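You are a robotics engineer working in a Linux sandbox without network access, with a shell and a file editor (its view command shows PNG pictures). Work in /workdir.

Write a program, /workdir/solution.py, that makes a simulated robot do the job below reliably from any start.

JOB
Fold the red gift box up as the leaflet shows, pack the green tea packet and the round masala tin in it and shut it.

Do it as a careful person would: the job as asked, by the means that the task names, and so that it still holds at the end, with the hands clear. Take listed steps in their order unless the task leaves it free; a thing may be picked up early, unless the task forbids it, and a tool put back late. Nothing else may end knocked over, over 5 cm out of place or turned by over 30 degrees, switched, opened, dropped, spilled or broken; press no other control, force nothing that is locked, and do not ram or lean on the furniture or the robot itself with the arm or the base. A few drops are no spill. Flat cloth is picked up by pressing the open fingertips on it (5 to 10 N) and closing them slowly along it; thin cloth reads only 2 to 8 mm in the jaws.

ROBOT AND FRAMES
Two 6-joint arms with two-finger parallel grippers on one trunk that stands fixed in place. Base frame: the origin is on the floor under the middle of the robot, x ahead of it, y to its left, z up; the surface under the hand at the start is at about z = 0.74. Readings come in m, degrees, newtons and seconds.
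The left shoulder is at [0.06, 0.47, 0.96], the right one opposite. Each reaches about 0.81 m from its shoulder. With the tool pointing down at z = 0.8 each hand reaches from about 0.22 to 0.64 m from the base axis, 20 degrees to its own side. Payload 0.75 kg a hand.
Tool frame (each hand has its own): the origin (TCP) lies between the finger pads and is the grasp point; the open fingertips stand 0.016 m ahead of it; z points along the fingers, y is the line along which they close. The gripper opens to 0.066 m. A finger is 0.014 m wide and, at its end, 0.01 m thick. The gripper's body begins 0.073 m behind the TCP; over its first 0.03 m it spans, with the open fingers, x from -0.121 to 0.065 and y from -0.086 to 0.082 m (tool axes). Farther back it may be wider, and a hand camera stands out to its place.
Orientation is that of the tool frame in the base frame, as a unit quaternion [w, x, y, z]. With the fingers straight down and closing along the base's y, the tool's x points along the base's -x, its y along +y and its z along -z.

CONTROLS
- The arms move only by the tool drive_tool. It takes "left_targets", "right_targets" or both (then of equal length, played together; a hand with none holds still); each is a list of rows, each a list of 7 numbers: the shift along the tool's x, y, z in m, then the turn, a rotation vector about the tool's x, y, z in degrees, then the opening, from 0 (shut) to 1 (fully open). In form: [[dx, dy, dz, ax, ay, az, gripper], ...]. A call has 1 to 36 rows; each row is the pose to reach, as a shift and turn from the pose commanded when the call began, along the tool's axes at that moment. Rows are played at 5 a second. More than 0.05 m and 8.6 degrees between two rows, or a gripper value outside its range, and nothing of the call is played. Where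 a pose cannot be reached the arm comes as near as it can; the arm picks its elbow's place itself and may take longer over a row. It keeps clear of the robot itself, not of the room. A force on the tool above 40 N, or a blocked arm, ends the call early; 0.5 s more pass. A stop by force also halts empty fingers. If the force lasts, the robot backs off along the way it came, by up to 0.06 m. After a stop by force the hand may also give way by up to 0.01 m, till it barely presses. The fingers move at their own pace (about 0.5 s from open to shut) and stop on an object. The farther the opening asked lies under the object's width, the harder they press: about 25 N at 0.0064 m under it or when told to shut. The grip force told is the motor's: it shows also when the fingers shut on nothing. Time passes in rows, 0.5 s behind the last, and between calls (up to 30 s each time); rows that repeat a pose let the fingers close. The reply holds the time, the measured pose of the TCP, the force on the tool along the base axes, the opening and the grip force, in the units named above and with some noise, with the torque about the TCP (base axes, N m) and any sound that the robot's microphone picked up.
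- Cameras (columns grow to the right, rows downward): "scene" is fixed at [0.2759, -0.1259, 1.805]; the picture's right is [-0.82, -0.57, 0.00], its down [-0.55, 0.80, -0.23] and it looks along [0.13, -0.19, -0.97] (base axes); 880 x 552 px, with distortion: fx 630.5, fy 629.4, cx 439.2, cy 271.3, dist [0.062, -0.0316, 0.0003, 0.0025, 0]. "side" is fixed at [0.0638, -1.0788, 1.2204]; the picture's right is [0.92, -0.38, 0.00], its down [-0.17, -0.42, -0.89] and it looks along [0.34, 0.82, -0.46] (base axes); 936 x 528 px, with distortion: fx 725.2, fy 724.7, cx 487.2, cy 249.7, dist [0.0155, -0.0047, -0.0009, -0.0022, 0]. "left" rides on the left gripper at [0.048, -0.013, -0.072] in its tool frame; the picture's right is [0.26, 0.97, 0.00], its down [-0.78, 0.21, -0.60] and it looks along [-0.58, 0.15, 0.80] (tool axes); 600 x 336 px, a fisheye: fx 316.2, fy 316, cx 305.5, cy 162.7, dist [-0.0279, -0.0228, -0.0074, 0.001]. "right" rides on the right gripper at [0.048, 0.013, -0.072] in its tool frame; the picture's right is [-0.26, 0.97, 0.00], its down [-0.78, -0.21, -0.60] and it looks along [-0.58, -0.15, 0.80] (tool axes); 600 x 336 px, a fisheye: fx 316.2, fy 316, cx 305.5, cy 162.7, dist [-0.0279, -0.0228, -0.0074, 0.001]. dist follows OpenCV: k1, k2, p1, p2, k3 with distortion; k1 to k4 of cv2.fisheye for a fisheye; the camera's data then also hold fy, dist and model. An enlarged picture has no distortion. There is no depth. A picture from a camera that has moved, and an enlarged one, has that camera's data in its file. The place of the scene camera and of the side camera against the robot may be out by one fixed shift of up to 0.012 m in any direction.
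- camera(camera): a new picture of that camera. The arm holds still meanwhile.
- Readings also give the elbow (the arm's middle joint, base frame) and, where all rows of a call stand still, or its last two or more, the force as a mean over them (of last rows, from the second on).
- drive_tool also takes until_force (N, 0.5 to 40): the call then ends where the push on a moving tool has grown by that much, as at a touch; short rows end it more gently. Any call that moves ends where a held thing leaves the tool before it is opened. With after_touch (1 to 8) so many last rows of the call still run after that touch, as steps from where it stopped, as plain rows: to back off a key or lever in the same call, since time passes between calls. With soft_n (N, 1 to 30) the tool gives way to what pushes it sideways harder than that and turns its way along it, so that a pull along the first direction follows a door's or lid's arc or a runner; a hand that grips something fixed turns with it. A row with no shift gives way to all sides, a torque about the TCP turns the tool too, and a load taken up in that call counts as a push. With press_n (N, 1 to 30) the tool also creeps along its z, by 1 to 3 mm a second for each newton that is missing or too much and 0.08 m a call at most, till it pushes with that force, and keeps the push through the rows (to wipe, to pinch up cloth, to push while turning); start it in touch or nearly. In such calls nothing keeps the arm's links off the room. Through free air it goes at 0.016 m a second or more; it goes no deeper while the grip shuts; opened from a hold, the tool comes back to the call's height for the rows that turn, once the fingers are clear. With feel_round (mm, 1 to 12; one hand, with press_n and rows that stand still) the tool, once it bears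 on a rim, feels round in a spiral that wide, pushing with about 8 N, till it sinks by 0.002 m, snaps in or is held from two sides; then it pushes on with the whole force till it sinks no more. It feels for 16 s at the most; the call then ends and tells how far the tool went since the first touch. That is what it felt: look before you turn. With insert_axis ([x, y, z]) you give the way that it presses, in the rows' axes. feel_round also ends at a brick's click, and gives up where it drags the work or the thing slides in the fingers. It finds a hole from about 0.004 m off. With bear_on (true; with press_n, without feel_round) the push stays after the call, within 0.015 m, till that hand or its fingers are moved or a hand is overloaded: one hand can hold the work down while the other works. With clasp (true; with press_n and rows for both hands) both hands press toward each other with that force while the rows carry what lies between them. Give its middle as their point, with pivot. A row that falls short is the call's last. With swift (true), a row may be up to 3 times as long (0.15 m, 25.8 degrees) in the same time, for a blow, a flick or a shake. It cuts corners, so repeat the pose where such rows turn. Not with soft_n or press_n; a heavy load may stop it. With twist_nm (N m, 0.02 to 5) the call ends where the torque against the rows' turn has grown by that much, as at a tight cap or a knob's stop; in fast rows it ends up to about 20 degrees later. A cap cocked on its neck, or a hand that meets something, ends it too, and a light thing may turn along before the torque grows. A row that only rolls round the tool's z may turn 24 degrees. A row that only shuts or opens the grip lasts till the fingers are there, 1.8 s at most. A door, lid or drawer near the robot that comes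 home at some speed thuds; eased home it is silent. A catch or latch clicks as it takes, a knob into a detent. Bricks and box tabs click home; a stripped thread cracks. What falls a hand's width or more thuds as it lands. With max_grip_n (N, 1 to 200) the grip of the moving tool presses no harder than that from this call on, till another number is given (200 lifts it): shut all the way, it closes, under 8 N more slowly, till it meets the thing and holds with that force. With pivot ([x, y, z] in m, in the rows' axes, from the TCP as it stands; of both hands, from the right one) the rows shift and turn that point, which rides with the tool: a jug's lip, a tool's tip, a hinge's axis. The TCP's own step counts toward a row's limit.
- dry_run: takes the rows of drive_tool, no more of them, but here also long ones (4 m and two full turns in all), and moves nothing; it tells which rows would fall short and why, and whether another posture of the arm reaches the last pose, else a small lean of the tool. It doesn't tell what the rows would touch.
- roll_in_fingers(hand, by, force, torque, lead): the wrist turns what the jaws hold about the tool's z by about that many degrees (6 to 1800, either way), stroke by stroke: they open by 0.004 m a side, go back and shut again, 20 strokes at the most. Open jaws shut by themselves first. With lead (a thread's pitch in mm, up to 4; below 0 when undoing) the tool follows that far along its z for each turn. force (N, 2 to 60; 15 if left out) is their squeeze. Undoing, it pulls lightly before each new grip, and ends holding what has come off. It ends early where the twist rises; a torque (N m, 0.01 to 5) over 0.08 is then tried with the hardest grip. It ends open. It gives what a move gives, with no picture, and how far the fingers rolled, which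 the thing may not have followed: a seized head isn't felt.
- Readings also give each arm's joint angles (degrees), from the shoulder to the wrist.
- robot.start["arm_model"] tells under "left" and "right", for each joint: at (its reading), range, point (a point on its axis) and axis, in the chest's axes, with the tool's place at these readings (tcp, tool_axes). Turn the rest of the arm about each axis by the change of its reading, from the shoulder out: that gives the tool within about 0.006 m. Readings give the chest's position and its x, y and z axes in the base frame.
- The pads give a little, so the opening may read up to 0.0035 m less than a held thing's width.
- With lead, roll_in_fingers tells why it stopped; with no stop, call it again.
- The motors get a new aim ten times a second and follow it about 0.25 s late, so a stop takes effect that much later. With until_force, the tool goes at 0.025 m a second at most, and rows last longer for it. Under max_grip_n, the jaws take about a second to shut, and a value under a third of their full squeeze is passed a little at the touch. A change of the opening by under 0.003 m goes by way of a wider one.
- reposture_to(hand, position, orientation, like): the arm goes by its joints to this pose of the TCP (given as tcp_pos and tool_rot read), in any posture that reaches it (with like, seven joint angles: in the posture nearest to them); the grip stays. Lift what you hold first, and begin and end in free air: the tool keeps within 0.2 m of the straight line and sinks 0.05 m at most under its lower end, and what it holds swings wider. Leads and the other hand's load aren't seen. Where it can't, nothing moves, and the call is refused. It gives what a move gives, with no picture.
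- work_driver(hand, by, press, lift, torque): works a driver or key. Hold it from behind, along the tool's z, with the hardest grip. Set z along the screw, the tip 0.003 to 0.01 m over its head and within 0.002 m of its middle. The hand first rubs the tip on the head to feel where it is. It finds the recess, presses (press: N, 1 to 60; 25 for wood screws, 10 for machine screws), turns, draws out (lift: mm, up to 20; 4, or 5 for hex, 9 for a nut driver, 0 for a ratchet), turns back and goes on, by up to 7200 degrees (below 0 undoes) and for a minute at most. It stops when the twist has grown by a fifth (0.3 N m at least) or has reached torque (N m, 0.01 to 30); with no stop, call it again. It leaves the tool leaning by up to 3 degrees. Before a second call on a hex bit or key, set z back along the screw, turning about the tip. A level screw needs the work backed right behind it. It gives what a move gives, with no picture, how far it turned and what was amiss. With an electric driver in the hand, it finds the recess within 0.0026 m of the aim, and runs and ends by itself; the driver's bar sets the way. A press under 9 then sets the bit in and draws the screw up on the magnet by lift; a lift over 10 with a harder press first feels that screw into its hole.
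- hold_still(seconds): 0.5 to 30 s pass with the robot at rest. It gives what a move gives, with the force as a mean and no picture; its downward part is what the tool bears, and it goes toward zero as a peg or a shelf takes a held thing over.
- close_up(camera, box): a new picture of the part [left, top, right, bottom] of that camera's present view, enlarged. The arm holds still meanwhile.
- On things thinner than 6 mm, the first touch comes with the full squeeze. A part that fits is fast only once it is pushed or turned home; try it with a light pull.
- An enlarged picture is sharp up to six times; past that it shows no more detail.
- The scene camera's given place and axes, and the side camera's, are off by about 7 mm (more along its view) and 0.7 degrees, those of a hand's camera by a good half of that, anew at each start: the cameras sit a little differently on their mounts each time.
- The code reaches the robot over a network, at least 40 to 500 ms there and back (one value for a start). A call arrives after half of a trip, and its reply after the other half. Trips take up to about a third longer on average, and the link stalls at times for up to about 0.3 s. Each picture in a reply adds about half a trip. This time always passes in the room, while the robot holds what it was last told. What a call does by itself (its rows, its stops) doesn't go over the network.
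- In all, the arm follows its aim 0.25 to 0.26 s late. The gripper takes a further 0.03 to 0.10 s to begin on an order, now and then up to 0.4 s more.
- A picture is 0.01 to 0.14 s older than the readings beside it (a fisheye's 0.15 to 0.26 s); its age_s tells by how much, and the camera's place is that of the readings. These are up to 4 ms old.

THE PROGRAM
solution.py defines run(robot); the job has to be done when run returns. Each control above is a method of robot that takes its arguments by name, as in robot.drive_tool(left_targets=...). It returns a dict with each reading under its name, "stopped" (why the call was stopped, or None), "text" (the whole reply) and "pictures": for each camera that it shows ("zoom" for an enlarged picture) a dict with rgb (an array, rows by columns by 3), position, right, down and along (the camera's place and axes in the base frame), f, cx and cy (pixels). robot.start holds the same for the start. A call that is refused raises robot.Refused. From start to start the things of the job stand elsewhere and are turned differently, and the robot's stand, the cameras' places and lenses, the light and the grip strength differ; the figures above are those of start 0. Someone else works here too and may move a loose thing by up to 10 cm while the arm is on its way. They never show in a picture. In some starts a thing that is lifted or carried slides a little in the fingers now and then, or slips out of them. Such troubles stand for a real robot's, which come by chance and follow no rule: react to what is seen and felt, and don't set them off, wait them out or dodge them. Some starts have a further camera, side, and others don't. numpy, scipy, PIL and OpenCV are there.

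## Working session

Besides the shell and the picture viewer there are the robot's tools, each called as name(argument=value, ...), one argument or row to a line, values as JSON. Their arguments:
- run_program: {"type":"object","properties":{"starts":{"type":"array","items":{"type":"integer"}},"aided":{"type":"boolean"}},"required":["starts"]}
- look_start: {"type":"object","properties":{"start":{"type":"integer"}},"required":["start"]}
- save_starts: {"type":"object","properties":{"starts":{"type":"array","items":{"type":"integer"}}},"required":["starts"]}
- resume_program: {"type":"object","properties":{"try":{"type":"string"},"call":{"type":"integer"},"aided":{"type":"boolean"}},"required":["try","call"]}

Start 0 reads:
clock: 0.0
left_tcp_pos: [0.2878, -0.006, 0.9489]
left_tool_rot: [-0.006, 0.003, 1.0, 0.011]
left_ft_force: [-0.5, -0.7, -0.4]
left_wrist_torque: [-0.01, 0.01, 0.01]
left_grip_width: 0.0658
left_grip_force: 0.1
left_joint angles: [64.4, 38.4, 0.0, 53.5, 0.2, 89.6, 64.0]
left_elbow: [0.1603, 0.2596, 1.1584]
right_tcp_pos: [0.3111, -0.4271, 1.0075]
right_tool_rot: [-0.009, 0.0, 1.0, -0.002]
right_ft_force: [-0.3, 0.1, 0.3]
right_wrist_torque: [-0.01, 0.04, 0.0]
right_grip_width: 0.0655
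right_grip_force: 0.0
right_joint angles: [9.7, -18.0, 0.0, 118.9, 0.0, 80.2, 9.6]
right_elbow: [0.0246, -0.4743, 1.2638]
chest position: [-0.0001, 0.0002, 0.9602]
chest axes: [[1.0, -0.0002, 0.0], [0.0002, 1.0, 0.0], [0.0, 0.0, 1.0]]
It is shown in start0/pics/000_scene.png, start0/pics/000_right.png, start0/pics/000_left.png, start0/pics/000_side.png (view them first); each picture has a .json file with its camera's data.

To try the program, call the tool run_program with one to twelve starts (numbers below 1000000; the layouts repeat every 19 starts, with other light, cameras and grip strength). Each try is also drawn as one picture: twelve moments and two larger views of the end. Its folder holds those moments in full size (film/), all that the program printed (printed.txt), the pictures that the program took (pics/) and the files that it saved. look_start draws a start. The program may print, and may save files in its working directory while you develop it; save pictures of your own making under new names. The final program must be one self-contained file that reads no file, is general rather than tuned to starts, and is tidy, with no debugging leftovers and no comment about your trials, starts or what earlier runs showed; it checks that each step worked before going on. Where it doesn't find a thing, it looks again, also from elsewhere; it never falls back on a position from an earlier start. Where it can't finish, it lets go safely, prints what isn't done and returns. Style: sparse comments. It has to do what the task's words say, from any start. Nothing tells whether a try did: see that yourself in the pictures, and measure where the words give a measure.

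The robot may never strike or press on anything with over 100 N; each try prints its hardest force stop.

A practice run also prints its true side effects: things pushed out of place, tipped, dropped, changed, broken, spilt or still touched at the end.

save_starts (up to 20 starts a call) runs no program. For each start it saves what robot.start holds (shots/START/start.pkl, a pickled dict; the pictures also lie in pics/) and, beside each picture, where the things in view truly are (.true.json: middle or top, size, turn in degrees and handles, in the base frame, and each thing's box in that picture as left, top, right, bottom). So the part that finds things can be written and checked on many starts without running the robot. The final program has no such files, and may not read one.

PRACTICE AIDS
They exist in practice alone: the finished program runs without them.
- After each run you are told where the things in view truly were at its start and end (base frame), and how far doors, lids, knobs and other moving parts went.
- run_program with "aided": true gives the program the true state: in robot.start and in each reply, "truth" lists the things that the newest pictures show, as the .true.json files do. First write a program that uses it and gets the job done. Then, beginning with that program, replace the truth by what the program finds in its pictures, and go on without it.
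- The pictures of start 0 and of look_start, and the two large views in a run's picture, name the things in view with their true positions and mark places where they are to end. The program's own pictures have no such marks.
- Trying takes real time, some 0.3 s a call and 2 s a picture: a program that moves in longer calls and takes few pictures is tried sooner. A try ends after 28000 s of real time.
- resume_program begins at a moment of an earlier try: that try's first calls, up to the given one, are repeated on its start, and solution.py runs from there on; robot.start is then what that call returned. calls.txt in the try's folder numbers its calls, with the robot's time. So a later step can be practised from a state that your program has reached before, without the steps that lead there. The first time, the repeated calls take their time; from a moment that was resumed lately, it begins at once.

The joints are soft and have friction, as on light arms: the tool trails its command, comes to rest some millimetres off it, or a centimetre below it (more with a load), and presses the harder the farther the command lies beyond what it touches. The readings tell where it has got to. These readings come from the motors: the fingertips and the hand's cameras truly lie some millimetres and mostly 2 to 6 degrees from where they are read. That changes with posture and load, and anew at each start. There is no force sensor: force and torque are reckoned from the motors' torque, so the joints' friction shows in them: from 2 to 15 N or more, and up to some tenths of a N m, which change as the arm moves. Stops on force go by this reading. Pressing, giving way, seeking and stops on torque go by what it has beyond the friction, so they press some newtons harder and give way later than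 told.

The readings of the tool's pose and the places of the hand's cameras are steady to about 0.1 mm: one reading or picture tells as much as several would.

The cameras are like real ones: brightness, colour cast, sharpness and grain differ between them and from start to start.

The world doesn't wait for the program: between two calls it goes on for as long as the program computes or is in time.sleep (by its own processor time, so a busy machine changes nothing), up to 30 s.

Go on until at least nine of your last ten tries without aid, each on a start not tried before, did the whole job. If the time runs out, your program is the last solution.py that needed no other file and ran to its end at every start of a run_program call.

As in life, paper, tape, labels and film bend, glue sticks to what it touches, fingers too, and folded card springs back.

```bash
cd /workdir; ls -laR . | head -100; nproc; free -g; python3 -V
```

```text
.:
total 16
drwxr-xr-x  4 agent agent 4096 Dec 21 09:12 .
drwxr-xr-x 22 root  root  4096 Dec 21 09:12 ..
drwxr-xr-x  2 agent agent 4096 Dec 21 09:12 pics
drwxr-xr-x  3 agent agent 4096 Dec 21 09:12 start0

./pics:
total 8
drwxr-xr-x 2 agent agent 4096 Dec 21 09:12 .
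drwxr-xr-x 4 agent agent 4096 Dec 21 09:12 ..

./start0:
total 12
drwxr-xr-x 3 agent agent 4096 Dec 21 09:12 .
drwxr-xr-x 4 agent agent 4096 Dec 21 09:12 ..
drwxr-xr-x 2 agent agent 4096 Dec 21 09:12 pics

./start0/pics:
total 1748
drwxr-xr-x 2 agent agent   4096 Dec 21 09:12 .
drwxr-xr-x 3 agent agent   4096 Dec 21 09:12 ..
-rw-r--r-- 1 agent agent    276 Jan  1  1970 000_left.json
-rw-r--r-- 1 agent agent 256734 Jan  1  1970 000_left.png
-rw-r--r-- 1 agent agent    277 Jan  1  1970 000_right.json
-rw-r--r-- 1 agent agent 291732 Jan  1  1970 000_right.png
-rw-r--r-- 1 agent agent    274 Jan  1  1970 000_scene.json
-rw-r--r-- 1 agent agent 593140 Jan  1  1970 000_scene.png
-rw-r--r-- 1 agent agent    278 Jan  1  1970 000_side.json
-rw-r--r-- 1 agent agent 616236 Jan  1  1970 000_side.png
2
               total        used        free      shared  buff/cache   available
Mem:               3           0           3           0           0           3
Swap:              0           0           0
Python 3.13.15
```

View /workdir/start0/pics/000_scene.png

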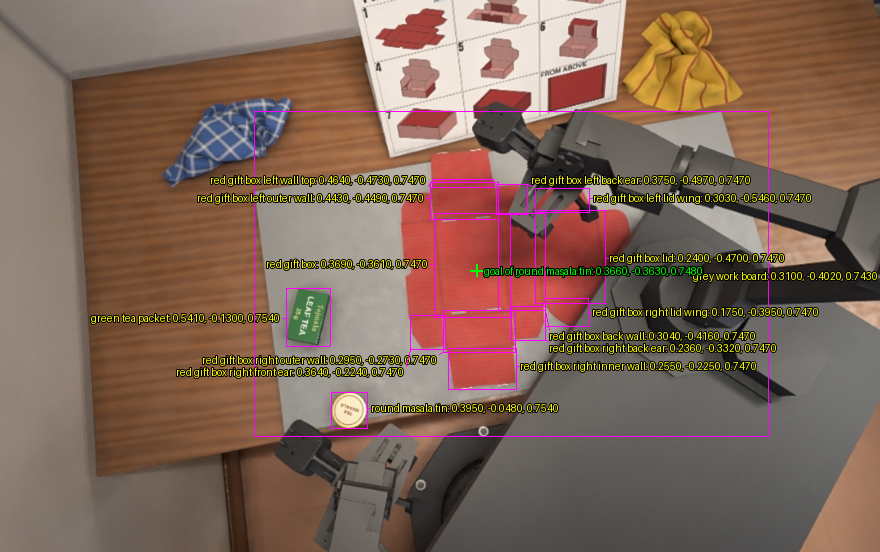

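View /workdir/start0/pics/000_side.png

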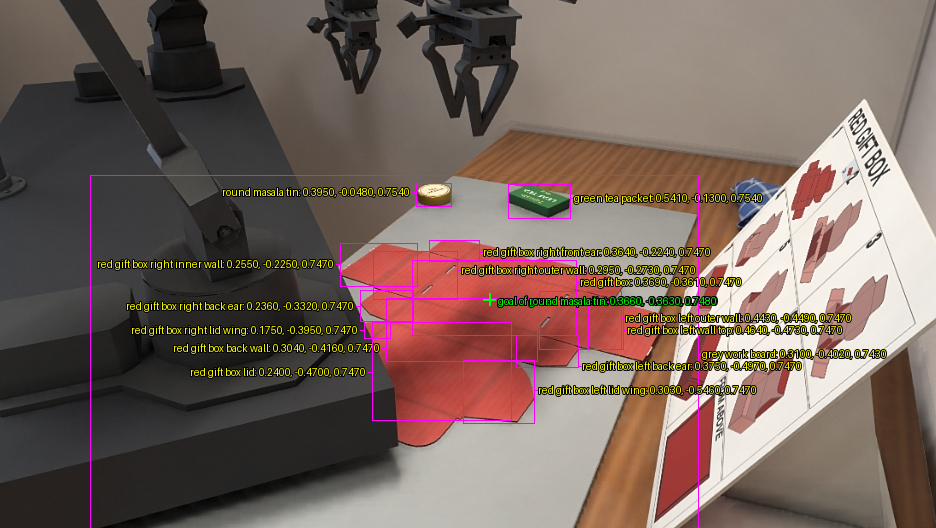

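View /workdir/start0/pics/000_left.png

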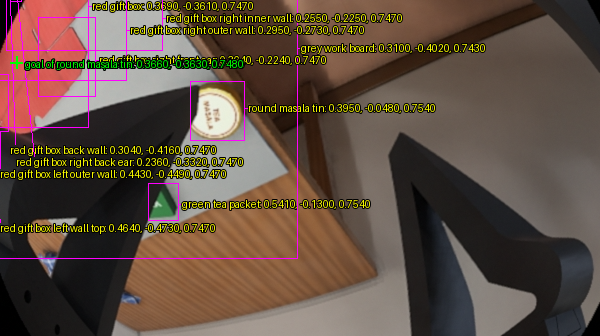

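View /workdir/start0/pics/000_right.png

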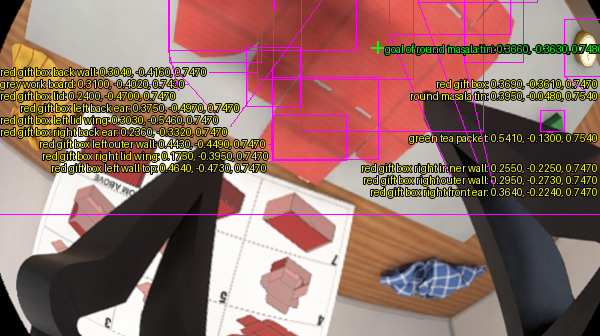

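save_starts(
  starts=[0,1,2,3,4,5,6,7,8,9,10,11,12,13,14,15,16,17,18],
)

```text
shots/0: start.pkl, pics/000_scene.true.json, pics/000_right.true.json, pics/000_left.true.json, pics/000_side.true.json
shots/1: start.pkl, pics/000_scene.true.json, pics/000_right.true.json, pics/000_left.true.json, pics/000_side.true.json
shots/2: start.pkl, pics/000_scene.true.json, pics/000_right.true.json, pics/000_left.true.json, pics/000_side.true.json
shots/3: start.pkl, pics/000_scene.true.json, pics/000_right.true.json, pics/000_left.true.json, pics/000_side.true.json
shots/4: start.pkl, pics/000_scene.true.json, pics/000_right.true.json, pics/000_left.true.json, pics/000_side.true.json
shots/5: start.pkl, pics/000_scene.true.json, pics/000_right.true.json, pics/000_left.true.json, pics/000_side.true.json
shots/6: start.pkl, pics/000_scene.true.json, pics/000_right.true.json, pics/000_left.true.json, pics/000_side.true.json
shots/7: start.pkl, pics/000_scene.true.json, pics/000_right.true.json, pics/000_left.true.json, pics/000_side.true.json
shots/8: start.pkl, pics/000_scene.true.json, pics/000_right.true.json, pics/000_left.true.json, pics/000_side.true.json
shots/9: start.pkl, pics/000_scene.true.json, pics/000_right.true.json, pics/000_left.true.json, pics/000_side.true.json
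shots/10: start.pkl, pics/000_scene.true.json, pics/000_right.true.json, pics/000_left.true.json, pics/000_side.true.json
shots/11: start.pkl, pics/000_scene.true.json, pics/000_right.true.json, pics/000_left.true.json, pics/000_side.true.json
shots/12: start.pkl, pics/000_scene.true.json, pics/000_right.true.json, pics/000_left.true.json, pics/000_side.true.json
shots/13: start.pkl, pics/000_scene.true.json, pics/000_right.true.json, pics/000_left.true.json, pics/000_side.true.json
shots/14: start.pkl, pics/000_scene.true.json, pics/000_right.true.json, pics/000_left.true.json, pics/000_side.true.json
shots/15: start.pkl, pics/000_scene.true.json, pics/000_right.true.json, pics/000_left.true.json, pics/000_side.true.json
shots/16: start.pkl, pics/000_scene.true.json, pics/000_right.true.json, pics/000_left.true.json, pics/000_side.true.json
shots/17: start.pkl, pics/000_scene.true.json, pics/000_right.true.json, pics/000_left.true.json, pics/000_side.true.json
shots/18: start.pkl, pics/000_scene.true.json, pics/000_right.true.json, pics/000_left.true.json, pics/000_side.true.json
```

```bash
cd /workdir; cat start0/pics/*.json; python3 -c "import numpy, scipy, cv2, PIL; print(numpy.__version__, scipy.__version__, cv2.__version__, PIL.__version__)"; pip list 2>/dev/null
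```

```text
{"position": [0.2405, -0.0202, 1.0206], "right": [-0.2513, 0.9676, 0.0239], "down": [0.7834, 0.1889, 0.5922], "along": [0.5685, 0.1675, -0.8054], "f": 316.2, "cx": 305.5, "cy": 162.7, "fy": 316.0, "dist": [-0.0279, -0.0228, -0.0074, 0.001], "model": "fisheye", "age_s": 0.204}{"position": [0.2634, -0.4153, 1.0802], "right": [0.2542, 0.9672, -0.0064], "down": [0.7851, -0.2025, 0.5853], "along": [0.5647, -0.1538, -0.8108], "f": 316.2, "cx": 305.5, "cy": 162.7, "fy": 316.0, "dist": [-0.0279, -0.0228, -0.0074, 0.001], "model": "fisheye", "age_s": 0.17}{"position": [0.2759, -0.1259, 1.805], "right": [-0.8234, -0.5675, 0.0], "down": [-0.5527, 0.802, -0.2264], "along": [0.1285, -0.1864, -0.974], "f": 630.5, "cx": 439.2, "cy": 271.3, "fy": 629.4, "dist": [0.062, -0.0316, 0.0003, 0.0025, 0], "model": "radial", "age_s": 0.052}{"position": [0.0638, -1.0788, 1.2204], "right": [0.9238, -0.3828, 0.0], "down": [-0.1745, -0.421, -0.8901], "along": [0.3407, 0.8223, -0.4557], "f": 725.2, "cx": 487.2, "cy": 249.7, "fy": 724.7, "dist": [0.0155, -0.0047, -0.0009, -0.0022, 0], "model": "radial", "age_s": 0.028}2.3.5 1.16.1 4.12.0 12.3.0
```

```bash
cd /workdir; ls shots/0 shots/0/pics shots/1/pics; cat shots/0/pics/000_scene.true.json; python3 -c "
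import pickle
d=pickle.load(open('shots/0/start.pkl','rb'))
for k,v in d.items():
    if k=='pictures':
        for c,p in v.items(): print(c,{a:(b if a!='rgb' else b.shape) for a,b in p.items()})
    else: print(k,':',v)
"
```

```text
shots/0:
pics
start.pkl

shots/0/pics:
000_left.json
000_left.png
000_left.true.json
000_right.json
000_right.png
000_right.true.json
000_scene.json
000_scene.png
000_scene.true.json
000_side.json
000_side.png
000_side.true.json

shots/1/pics:
000_left.json
000_left.png
000_left.true.json
000_right.json
000_right.png
000_right.true.json
000_scene.json
000_scene.png
000_scene.true.json
000_side.json
000_side.png
000_side.true.json
{"time_s": 0.0, "things": [{"name": "red gift box", "centre": [0.369, -0.361, 0.747], "size": [0.171, 0.112, 0.002], "yaw": 130.0, "tilt": 0, "foot_top_z": [0.746, 0.748], "box": [434, 213, 510, 317]}, {"name": "green tea packet", "centre": [0.541, -0.13, 0.754], "size": [0.085, 0.052, 0.017], "yaw": 113.0, "tilt": 0, "foot_top_z": [0.746, 0.763], "box": [286, 288, 330, 346]}, {"name": "red gift box inside", "top": [0.366, -0.363, 0.748], "size": [0.132, 0.086], "yaw": 130.0}, {"name": "round masala tin", "centre": [0.395, -0.048, 0.754], "size": [0.056, 0.056, 0.017], "yaw": 16.0, "tilt": 0, "foot_top_z": [0.746, 0.763], "box": [331, 392, 367, 428]}, {"name": "red gift box back wall", "centre": [0.304, -0.416, 0.747], "moves": "turns", "axis": [-0.64, 0.76, 0.0], "pivot": [0.327, -0.397, 0.747], "now": -0.0, "shut_open": [90.0, 0.0], "box": [498, 213, 545, 310]}, {"name": "grey work board", "centre": [0.31, -0.402, 0.743], "size": [0.84, 0.42, 0.006], "yaw": -135.0, "tilt": 0, "foot_top_z": [0.74, 0.746], "box": [254, 111, 768, 436]}, {"name": "red gift box lid", "centre": [0.24, -0.47, 0.747], "moves": "turns",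 "axis": [-0.64, 0.76, 0.0], "pivot": [0.282, -0.434, 0.747], "now": -0.0, "shut_open": [90.0, 0.0], "box": [535, 210, 605, 303]}, {"name": "red gift box left back ear", "centre": [0.375, -0.497, 0.747], "handles": [[0.391, -0.509, 0.747]], "moves": "turns", "axis": [-0.76, -0.64, 0.0], "pivot": [0.358, -0.48, 0.747], "now": 0.0, "shut_open": [90.0, 0.0], "box": [496, 184, 527, 214]}, {"name": "red gift box left lid wing", "centre": [0.303, -0.546, 0.747], "handles": [[0.307, -0.569, 0.747]], "moves": "turns", "axis": [-0.76, -0.64, 0.0], "pivot": [0.291, -0.528, 0.747], "now": 0.0, "shut_open": [90.0, 0.0], "box": [535, 188, 589, 212]}, {"name": "red gift box right back ear", "centre": [0.236, -0.332, 0.747], "handles": [[0.227, -0.315, 0.747]], "moves": "turns", "axis": [0.76, 0.64, 0.0], "pivot": [0.25, -0.352, 0.747], "now": 0.0, "shut_open": [90.0, 0.0], "box": [511, 306, 545, 340]}, {"name": "red gift box left outer wall", "centre": [0.443, -0.449, 0.747], "moves": "turns", "axis": [-0.76, -0.64, 0.0], "pivot": [0.425, -0.426, 0.747], "now": -0.0, "shut_open": [90.0, 0.0], "box": [430, 182, 498, 219]}, {"name": "red gift box right lid wing", "centre": [0.175, -0.395, 0.747], "handles": [[0.153, -0.387, 0.747]], "moves": "turns", "axis": [0.76, 0.64, 0.0], "pivot": [0.191, -0.41, 0.747], "now": 0.0, "shut_open": [90.0, 0.0], "box": [545, 298, 588, 326]}, {"name": "red gift box right inner wall", "centre": [0.255, -0.225, 0.747], "handles": [[0.242, -0.209, 0.747]], "moves": "turns", "axis": [0.76, 0.64, 0.0], "pivot": [0.274, -0.247, 0.747], "now": -0.0, "shut_open": [90.0, 0.0], "box": [448, 348, 516, 389]}, {"name": "red gift box right outer wall", "centre": [0.295, -0.273, 0.747], "moves": "turns", "axis": [0.76, 0.64, 0.0], "pivot": [0.314, -0.295, 0.747], "now":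 0.0, "shut_open": [90.0, 0.0], "box": [443, 310, 515, 352]}, {"name": "red gift box left wall top", "centre": [0.464, -0.473, 0.747], "moves": "turns", "axis": [-0.76, -0.64, 0.0], "pivot": [0.462, -0.471, 0.747], "now": -0.0, "shut_open": [90.0, 0.0], "box": [432, 179, 493, 187]}, {"name": "red gift box right front ear", "centre": [0.364, -0.224, 0.747], "handles": [[0.348, -0.212, 0.747]], "moves": "turns", "axis": [0.76, 0.64, 0.0], "pivot": [0.381, -0.242, 0.747], "now": -0.0, "shut_open": [90.0, 0.0], "box": [410, 315, 445, 349]}]}stopped : None
text : clock: 0.0
left_tcp_pos: [0.2878, -0.006, 0.9489]
left_tool_rot: [-0.006, 0.003, 1.0, 0.011]
left_ft_force: [-0.5, -0.7, -0.4]
left_wrist_torque: [-0.01, 0.01, 0.01]
left_grip_width: 0.0658
left_grip_force: 0.1
left_joint angles: [64.4, 38.4, 0.0, 53.5, 0.2, 89.6, 64.0]
left_elbow: [0.1603, 0.2596, 1.1584]
right_tcp_pos: [0.3111, -0.4271, 1.0075]
right_tool_rot: [-0.009, 0.0, 1.0, -0.002]
right_ft_force: [-0.3, 0.1, 0.3]
right_wrist_torque: [-0.01, 0.04, 0.0]
right_grip_width: 0.0655
right_grip_force: 0.0
right_joint angles: [9.7, -18.0, 0.0, 118.9, 0.0, 80.2, 9.6]
right_elbow: [0.0246, -0.4743, 1.2638]
chest position: [-0.0001, 0.0002, 0.9602]
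chest axes: [[1.0, -0.0002, 0.0], [0.0002, 1.0, 0.0], [0.0, 0.0, 1.0]]
clock : 0.0
left_tcp_pos : [0.2878, -0.006, 0.9489]
left_tool_rot : [-0.006, 0.003, 1.0, 0.011]
left_ft_force : [-0.5, -0.7, -0.4]
left_wrist_torque : [-0.01, 0.01, 0.01]
left_grip_width : 0.0658
left_grip_force : 0.1
left_joint angles : [64.4, 38.4, 0.0, 53.5, 0.2, 89.6, 64.0]
left_elbow : [0.1603, 0.2596, 1.1584]
right_tcp_pos : [0.3111, -0.4271, 1.0075]
right_tool_rot : [-0.009, 0.0, 1.0, -0.002]
right_ft_force : [-0.3, 0.1, 0.3]
right_wrist_torque : [-0.01, 0.04, 0.0]
right_grip_width : 0.0655
right_grip_force : 0.0
right_joint angles : [9.7, -18.0, 0.0, 118.9, 0.0, 80.2, 9.6]
right_elbow : [0.0246, -0.4743, 1.2638]
chest position : [-0.0001, 0.0002, 0.9602]
chest axes : [[1.0, -0.0002, 0.0], [0.0002, 1.0, 0.0], [0.0, 0.0, 1.0]]
scene {'position': array([ 0.2759, -0.1259,  1.805 ]), 'right': array([-0.8234, -0.5675,  0.    ]), 'down': array([-0.5527,  0.802 , -0.2264]), 'along': array([ 0.1285, -0.1864, -0.974 ]), 'f': 630.5, 'cx': 439.2, 'cy': 271.3, 'fy': 629.4, 'dist': array([ 0.062 , -0.0316,  0.0003,  0.0025,  0.    ]), 'model': 'radial', 'age_s': 0.052, 'rgb': (552, 880, 3)}
right {'position': array([ 0.2634, -0.4153,  1.0802]), 'right': array([ 0.2542,  0.9672, -0.0064]), 'down': array([ 0.7851, -0.2025,  0.5853]), 'along': array([ 0.5647, -0.1538, -0.8108]), 'f': 316.2, 'cx': 305.5, 'cy': 162.7, 'fy': 316.0, 'dist': array([-0.0279, -0.0228, -0.0074,  0.001 ]), 'model': 'fisheye', 'age_s': 0.17, 'rgb': (336, 600, 3)}
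left {'position': array([ 0.2405, -0.0202,  1.0206]), 'right': array([-0.2513,  0.9676,  0.0239]), 'down': array([0.7834, 0.1889, 0.5922]), 'along': array([ 0.5685,  0.1675, -0.8054]), 'f': 316.2, 'cx': 305.5, 'cy': 162.7, 'fy': 316.0, 'dist': array([-0.0279, -0.0228, -0.0074,  0.001 ]), 'model': 'fisheye', 'age_s': 0.204, 'rgb': (336, 600, 3)}
side {'position': array([ 0.0638, -1.0788,  1.2204]), 'right': array([ 0.9238, -0.3828,  0.    ]), 'down': array([-0.1745, -0.421 , -0.8901]), 'along': array([ 0.3407,  0.8223, -0.4557]), 'f': 725.2, 'cx': 487.2, 'cy': 249.7, 'fy': 724.7, 'dist': array([ 0.0155, -0.0047, -0.0009, -0.0022,  0.    ]), 'model': 'radial', 'age_s': 0.028, 'rgb': (528, 936, 3)}
arm_model : {'left': {'at': [64.38, 38.35, 0.01, 53.5, 0.15, 89.58, 64.05], 'range': [[-175.0, 175.0], [-104.0, 70.0], [0.0, 0.0], [2.0, 178.0], [-175.0, 175.0], [-105.0, 126.0], [-175.0, 175.0]], 'point': [[0.06, 0.47, -0.048], [0.06, 0.47, 0.0], [0.06, 0.47, 0.0], [0.1607, 0.26, 0.1983], [0.2471, 0.0798, 0.1918], [0.2903, -0.0103, 0.1886], [0.2889, -0.0081, 0.0839]], 'axis': [[0.0, 0.0, -1.0], [0.9017, 0.4324, 0.0], [0.0, 0.0, 0.0], [0.9017, 0.4324, 0.0], [-0.4321, 0.9012, 0.0323], [0.9017, 0.4324, -0.0027], [0.0132, -0.0214, 0.9997]], 'slides': [False, False, False, False, False, False, False], 'tcp': [0.2878, -0.006, -0.0111], 'tool_axes': [[-0.9999, 0.0049, 0.0125], [0.0051, 0.9998, 0.0213], [-0.0124, 0.0214, -0.9997]]}, 'right': {'at': [9.71, -18.04, 0.0, 118.88, 0.0, 80.17, 9.61], 'range': [[-175.0, 175.0], [-104.0, 70.0], [0.0, 0.0], [2.0, 178.0], [-175.0, 175.0], [-105.0, 126.0], [-175.0, 175.0]], 'point': [[0.06, -0.47, -0.0481], [0.06, -0.47, 0.0], [0.06, -0.47, 0.0], [0.0243, -0.4761, 0.3037], [0.2179, -0.443, 0.2661], [0.3147, -0.4264, 0.2472], [0.3129, -0.4267, 0.1425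]], 'axis': [[0.0, 0.0, 1.0], [-0.1687, 0.9857, 0.0], [0.0, 0.0, 0.0], [-0.1687, 0.9857, 0.0], [0.9681, 0.1656, -0.1882], [-0.1687, 0.9857, 0.0], [-0.0175, -0.003, -0.9998]], 'slides': [False, False, False, False, False, False, False], 'tcp': [0.3113, -0.427, 0.0475], 'tool_axes': [[-0.9999, -0.001, 0.0167], [-0.001, 1.0, -0.0029], [-0.0167, -0.003, -0.9999]]}}
```

View /workdir/shots/0/pics/000_scene.png

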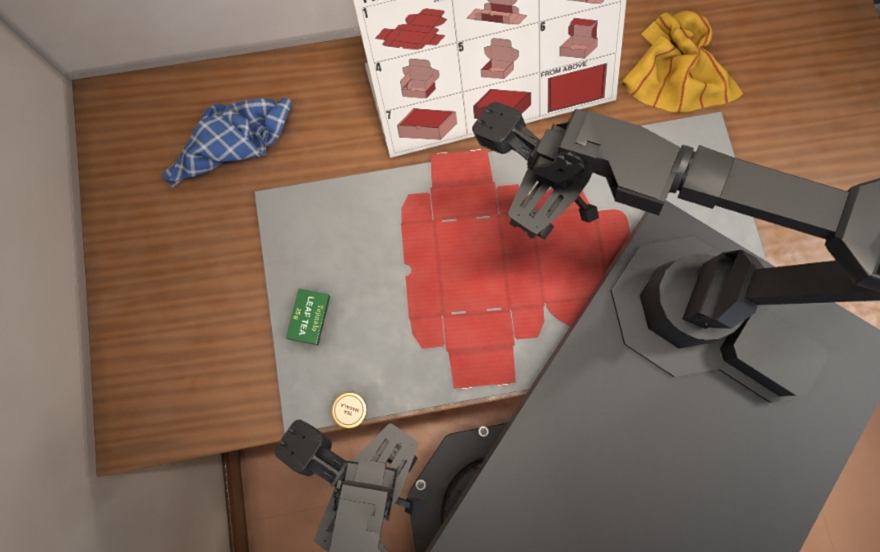

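```bash
cd /workdir; mkdir -p v; cat > montage.py <<'E'
import sys, cv2, numpy as np
def montage(files, out, cols, w, labels=None):
    ims=[]
    for i,f in enumerate(files):
        im=cv2.imread(f) if isinstance(f,str) else f
        if im is None: im=np.zeros((100,160,3),np.uint8)
        h=int(im.shape[0]*w/im.shape[1]); im=cv2.resize(im,(w,h),interpolation=cv2.INTER_AREA if w<im.shape[1] else cv2.INTER_CUBIC)
        if labels: cv2.putText(im,str(labels[i]),(5,18),0,0.6,(0,255,255),2)
        ims.append(im)
    H=max(i.shape[0] for i in ims)
    ims=[np.pad(i,((0,H-i.shape[0]),(0,0),(0,0))) for i in ims]
    while len(ims)%cols: ims.append(np.zeros_like(ims[0]))
    cv2.imwrite(out,np.vstack([np.hstack(ims[i:i+cols]) for i in range(0,len(ims),cols)]))
if __name__=='__main__':
    import os
    montage(sys.argv[4:],sys.argv[1],int(sys.argv[2]),int(sys.argv[3]),[os.path.basename(f)[:-4] for f in sys.argv[4:]])
E
python3 -c "
from montage import *
montage([f'shots/{i}/pics/000_scene.png' for i in range(1,10)],'v/a.png',3,620,list(range(1,10)))
montage([f'shots/{i}/pics/000_scene.png' for i in range(10,19)],'v/b.png',3,620,list(range(10,19)))
"
python3 - <<'E'
import json,glob,pickle
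for i in range(19):
    T={}
    for f in glob.glob(f'shots/{i}/pics/*.true.json'):
        for t in json.load(open(f))['things']: T[t['name']]=t
    d=pickle.load(open(f'shots/{i}/start.pkl','rb'))
    print(i,list(d['pictures']), d['pictures']['scene']['position'], d['chest position'], d['left_tcp_pos'], d['right_tcp_pos'])
    for n,t in T.items():
        if 'size' in t and 'inside' not in n: print('    ',n,t['centre'],t['size'],t['yaw'])
E
```

```text
0 ['scene', 'right', 'left', 'side'] [ 0.2759 -0.1259  1.805 ] [-0.0001, 0.0002, 0.9602] [0.2878, -0.006, 0.9489] [0.3111, -0.4271, 1.0075]
     red gift box [0.369, -0.361, 0.747] [0.171, 0.112, 0.002] 130.0
     green tea packet [0.541, -0.13, 0.754] [0.085, 0.052, 0.017] 113.0
     round masala tin [0.395, -0.048, 0.754] [0.056, 0.056, 0.017] 16.0
     grey work board [0.31, -0.402, 0.743] [0.84, 0.42, 0.006] -135.0
1 ['scene', 'right', 'left', 'side'] [ 0.2695 -0.1364  1.7841] [0.0001, -0.0001, 0.9602] [0.2736, 0.0951, 1.0725] [0.2666, -0.1117, 1.064]
     red gift box [0.402, -0.178, 0.747] [0.171, 0.112, 0.002] -112.0
     green tea packet [0.342, 0.217, 0.754] [0.085, 0.052, 0.017] -12.0
     round masala tin [0.544, 0.171, 0.754] [0.056, 0.056, 0.017] 52.0
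     grey work board [0.454, -0.11, 0.743] [0.84, 0.42, 0.006] -90.0
2 ['scene', 'right', 'left', 'side'] [0.2446 0.0346 1.7401] [0.0, 0.0001, 0.96] [0.3154, 0.16, 1.0351] [0.3335, -0.1136, 0.987]
     red gift box [0.325, -0.111, 0.747] [0.171, 0.112, 0.002] -90.0
     green tea packet [0.382, 0.158, 0.754] [0.085, 0.052, 0.017] 99.0
     round masala tin [0.373, 0.263, 0.754] [0.056, 0.056, 0.017] -116.0
     grey work board [0.398, -0.111, 0.743] [0.84, 0.42, 0.006] -90.0
3 ['scene', 'right', 'left', 'side'] [0.0611 0.0504 1.7247] [-0.0001, 0.0, 0.9599] [0.3345, 0.114, 0.9825] [0.3252, -0.1375, 1.0425]
     red gift box [0.384, -0.132, 0.747] [0.171, 0.112, 0.002] -90.0
     green tea packet [0.422, 0.133, 0.754] [0.085, 0.052, 0.017] -43.0
     round masala tin [0.309, 0.208, 0.754] [0.056, 0.056, 0.017] 61.0
     grey work board [0.457, -0.132, 0.743] [0.84, 0.42, 0.006] -90.0
4 ['scene', 'right', 'left', 'side'] [ 0.3852 -0.0656  1.82  ] [0.0001, 0.0001, 0.96] [0.354, 0.2219, 1.0251] [0.2798, -0.0688, 1.074]
     red gift box [0.424, -0.071, 0.747] [0.171, 0.112, 0.002] -139.0
     green tea packet [0.298, 0.289, 0.754] [0.085, 0.052, 0.017] -87.0
     round masala tin [0.539, 0.296, 0.754] [0.056, 0.056, 0.017] 106.0
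     grey work board [0.453, -0.003, 0.743] [0.84, 0.42, 0.006] -91.0
5 ['scene', 'right', 'left', 'side'] [ 0.1982 -0.0202  1.7731] [-0.0, 0.0, 0.9601] [0.3706, 0.1931, 0.9804] [0.3117, -0.1671, 1.0781]
     red gift box [0.374, -0.143, 0.747] [0.171, 0.112, 0.002] -131.0
     green tea packet [0.484, 0.201, 0.754] [0.085, 0.052, 0.017] 13.0
     round masala tin [0.381, 0.235, 0.754] [0.056, 0.056, 0.017] -171.0
     grey work board [0.407, -0.082, 0.743] [0.84, 0.42, 0.006] -90.0
6 ['scene', 'right', 'left', 'side'] [ 0.4202 -0.0184  1.7635] [-0.0002, -0.0001, 0.96] [0.3154, 0.1614, 1.0455] [0.2741, -0.0895, 1.0582]
     red gift box [0.413, -0.12, 0.747] [0.171, 0.112, 0.002] 21.0
     green tea packet [0.438, 0.198, 0.754] [0.085, 0.052, 0.017] -87.0
     round masala tin [0.31, 0.322, 0.754] [0.056, 0.056, 0.017] 73.0
     grey work board [0.409, -0.08, 0.743] [0.84, 0.42, 0.006] -90.0
7 ['scene', 'right', 'left', 'side'] [0.2045 0.1819 1.7841] [-0.0, 0.0, 0.9602] [0.4201, 0.3497, 0.9856] [0.3473, -0.054, 0.9923]
     red gift box [0.388, -0.01, 0.747] [0.171, 0.112, 0.002] -141.0
     green tea packet [0.297, 0.306, 0.754] [0.085, 0.052, 0.017] -74.0
     round masala tin [0.416, 0.219, 0.754] [0.056, 0.056, 0.017] 25.0
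     grey work board [0.407, -0.082, 0.743] [0.84, 0.42, 0.006] -90.0
8 ['scene', 'right', 'left', 'side'] [0.0162 0.1612 2.0485] [-0.0, 0.0, 0.9598] [0.3803, 0.1719, 0.9728] [0.2811, -0.0638, 1.0583]
     red gift box [0.334, -0.082, 0.747] [0.171, 0.112, 0.002] -90.0
     green tea packet [0.38, 0.274, 0.754] [0.085, 0.052, 0.017] 69.0
     round masala tin [0.467, 0.152, 0.754] [0.056, 0.056, 0.017] 158.0
     grey work board [0.407, -0.082, 0.743] [0.84, 0.42, 0.006] -90.0
9 ['scene', 'right', 'left', 'side'] [0.0302 0.1411 1.7047] [-0.0001, 0.0, 0.9601] [0.3114, 0.1689, 1.0665] [0.2824, -0.0575, 1.0571]
     red gift box [0.329, -0.091, 0.747] [0.171, 0.112, 0.002] -90.0
     green tea packet [0.486, 0.255, 0.754] [0.085, 0.052, 0.017] -151.0
     round masala tin [0.279, 0.3, 0.754] [0.056, 0.056, 0.017] -100.0
     grey work board [0.402, -0.091, 0.743] [0.84, 0.42, 0.006] -90.0
10 ['scene', 'right', 'left', 'side'] [0.4413 0.4243 1.8935] [0.0, 0.0002, 0.9601] [0.3658, 0.6624, 0.9769] [0.3661, -0.2004, 0.9747]
     red gift box [0.303, -0.187, 0.747] [0.171, 0.112, 0.002] -158.0
     green tea packet [0.579, 0.129, 0.754] [0.085, 0.052, 0.017] 48.0
     round masala tin [0.47, 0.064, 0.754] [0.056, 0.056, 0.017] -68.0
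     grey work board [0.371, -0.204, 0.743] [0.84, 0.42, 0.006] -135.0
11 ['scene', 'right', 'left', 'side'] [ 0.1766 -0.2614  1.7261] [-0.0001, 0.0, 0.9599] [0.2782, 0.078, 1.0746] [0.3974, -0.2899, 1.0297]
     red gift box [0.348, -0.203, 0.747] [0.171, 0.112, 0.002] -70.0
     green tea packet [0.442, 0.135, 0.754] [0.085, 0.052, 0.017] 155.0
     round masala tin [0.287, 0.202, 0.754] [0.056, 0.056, 0.017] -25.0
     grey work board [0.406, -0.134, 0.743] [0.84, 0.42, 0.006] -90.0
12 ['scene', 'right', 'left', 'side'] [0.085  0.1549 1.7445] [0.0001, -0.0, 0.96] [0.3732, 0.1876, 0.9949] [0.2737, -0.0932, 1.0755]
     red gift box [0.376, -0.108, 0.747] [0.171, 0.112, 0.002] -92.0
     green tea packet [0.475, 0.213, 0.754] [0.085, 0.052, 0.017] -149.0
     round masala tin [0.279, 0.193, 0.754] [0.056, 0.056, 0.017] -99.0
     grey work board [0.445, -0.137, 0.743] [0.84, 0.42, 0.006] -90.0
13 ['scene', 'right', 'left', 'side'] [0.4281 0.0746 1.7149] [-0.0002, 0.0001, 0.96] [0.2882, 0.0072, 0.9492] [0.314, -0.3323, 1.0507]
     red gift box [0.417, -0.319, 0.747] [0.171, 0.112, 0.002] 160.0
     green tea packet [0.522, -0.112, 0.754] [0.085, 0.052, 0.017] 139.0
     round masala tin [0.407, -0.055, 0.754] [0.056, 0.056, 0.017] 90.0
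     grey work board [0.285, -0.427, 0.743] [0.84, 0.42, 0.006] -135.0
14 ['scene', 'right', 'left', 'side'] [0.3009 0.0224 1.7672] [0.0001, 0.0001, 0.9601] [0.3176, 0.1565, 1.0475] [0.3831, -0.1642, 0.9846]
     red gift box [0.383, -0.117, 0.747] [0.171, 0.112, 0.002] -90.0
     green tea packet [0.533, 0.209, 0.754] [0.085, 0.052, 0.017] -119.0
     round masala tin [0.321, 0.224, 0.754] [0.056, 0.056, 0.017] -46.0
     grey work board [0.456, -0.117, 0.743] [0.84, 0.42, 0.006] -90.0
15 ['scene', 'right', 'left', 'side'] [ 0.6009 -0.1444  1.7441] [0.0, 0.0, 0.9601] [0.3391, 0.1005, 1.0335] [0.3899, -0.2358, 1.031]
     red gift box [0.458, -0.163, 0.747] [0.171, 0.112, 0.002] 153.0
     green tea packet [0.392, 0.211, 0.754] [0.085, 0.052, 0.017] 59.0
     round masala tin [0.31, 0.088, 0.754] [0.056, 0.056, 0.017] 177.0
     grey work board [0.453, -0.165, 0.743] [0.84, 0.42, 0.006] -89.0
16 ['scene', 'right', 'left', 'side'] [ 1.6100e-01 -9.0000e-04  1.7444e+00] [-0.0001, 0.0, 0.9601] [0.3778, 0.1779, 0.9979] [0.3263, -0.1351, 1.0006]
     red gift box [0.384, -0.132, 0.747] [0.171, 0.112, 0.002] -90.0
     green tea packet [0.448, 0.246, 0.754] [0.085, 0.052, 0.017] 20.0
     round masala tin [0.346, 0.259, 0.754] [0.056, 0.056, 0.017] 31.0
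     grey work board [0.457, -0.132, 0.743] [0.84, 0.42, 0.006] -90.0
17 ['scene', 'right', 'left', 'side'] [0.1369 0.2392 2.0842] [-0.0001, -0.0, 0.9602] [0.3657, 0.2016, 0.9933] [0.3331, -0.1168, 1.0375]
     red gift box [0.391, -0.117, 0.747] [0.171, 0.112, 0.002] -97.0
     green tea packet [0.513, 0.208, 0.754] [0.085, 0.052, 0.017] 26.0
     round masala tin [0.313, 0.237, 0.754] [0.056, 0.056, 0.017] -161.0
     grey work board [0.457, -0.032, 0.743] [0.84, 0.42, 0.006] -90.0
18 ['scene', 'right', 'left', 'side'] [ 0.223  -0.0745  1.7382] [-0.0, -0.0001, 0.96] [0.3383, 0.1035, 1.0272] [0.3657, -0.2014, 1.0003]
     red gift box [0.384, -0.132, 0.747] [0.171, 0.112, 0.002] -90.0
     green tea packet [0.296, 0.219, 0.754] [0.085, 0.052, 0.017] 112.0
     round masala tin [0.542, 0.13, 0.754] [0.056, 0.056, 0.017] -76.0
     grey work board [0.457, -0.132, 0.743] [0.84, 0.42, 0.006] -90.0
```

View /workdir/v/a.png

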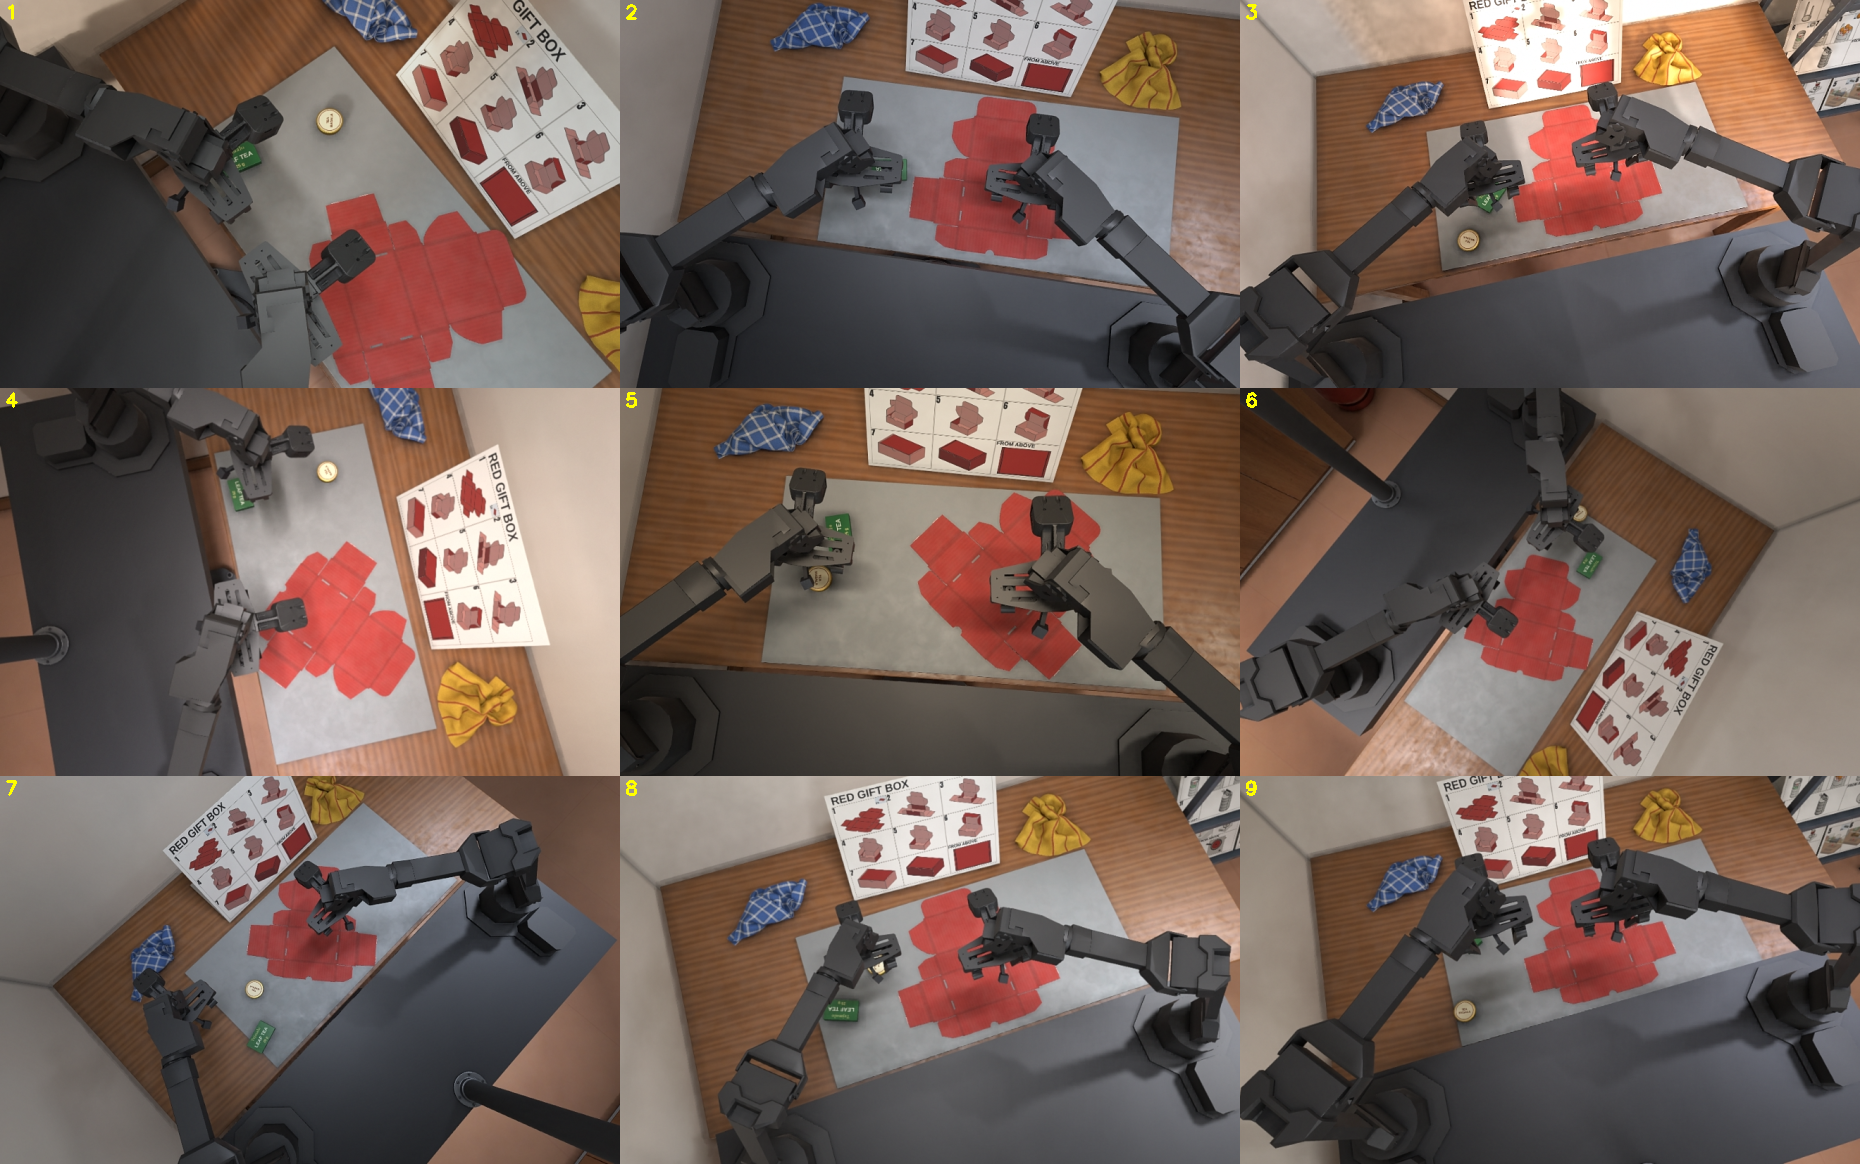

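View /workdir/v/b.png

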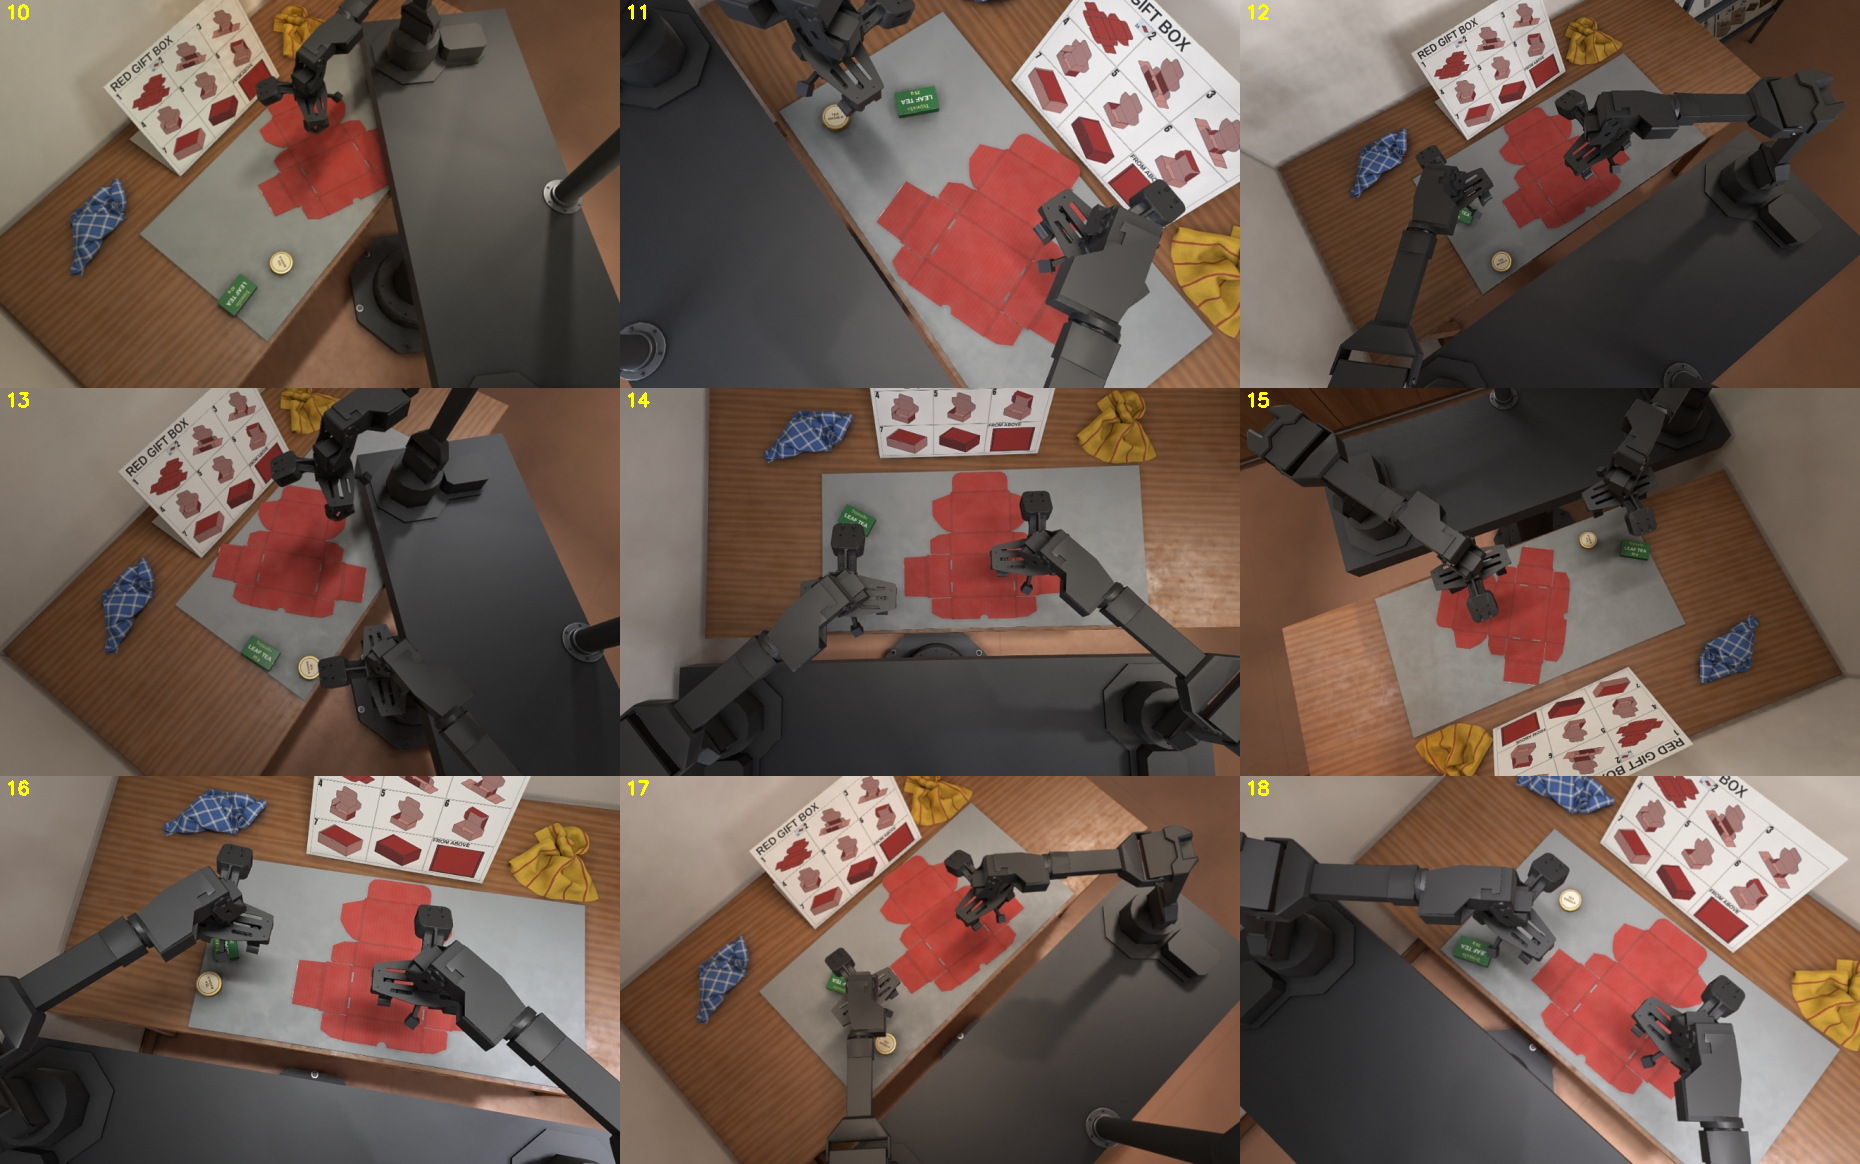

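```bash
cd /workdir; cat > solution.py <<'E'
import numpy as np, cv2
def run(robot):
    r=robot.drive_tool(right_targets=[[0,-0.04*i,0,0,0,0,1] for i in range(1,8)], left_targets=[[0,0.03*i,0,0,0,0,1] for i in range(1,8)])
    print(r['text'], list(r['pictures']))
    r=robot.camera(camera='scene')
    for b in ([560,80,790,225],[560,160,790,305],[560,240,790,385],[360,200,600,460]):
        r=robot.close_up(camera='scene',box=b)
        print({k:(v if k!='rgb' else v.shape) for k,v in r['pictures']['zoom'].items()}, r.get('clock'))
    r=robot.camera(camera='side')
    print(r['text'])
E
```

```text
(no output)
```

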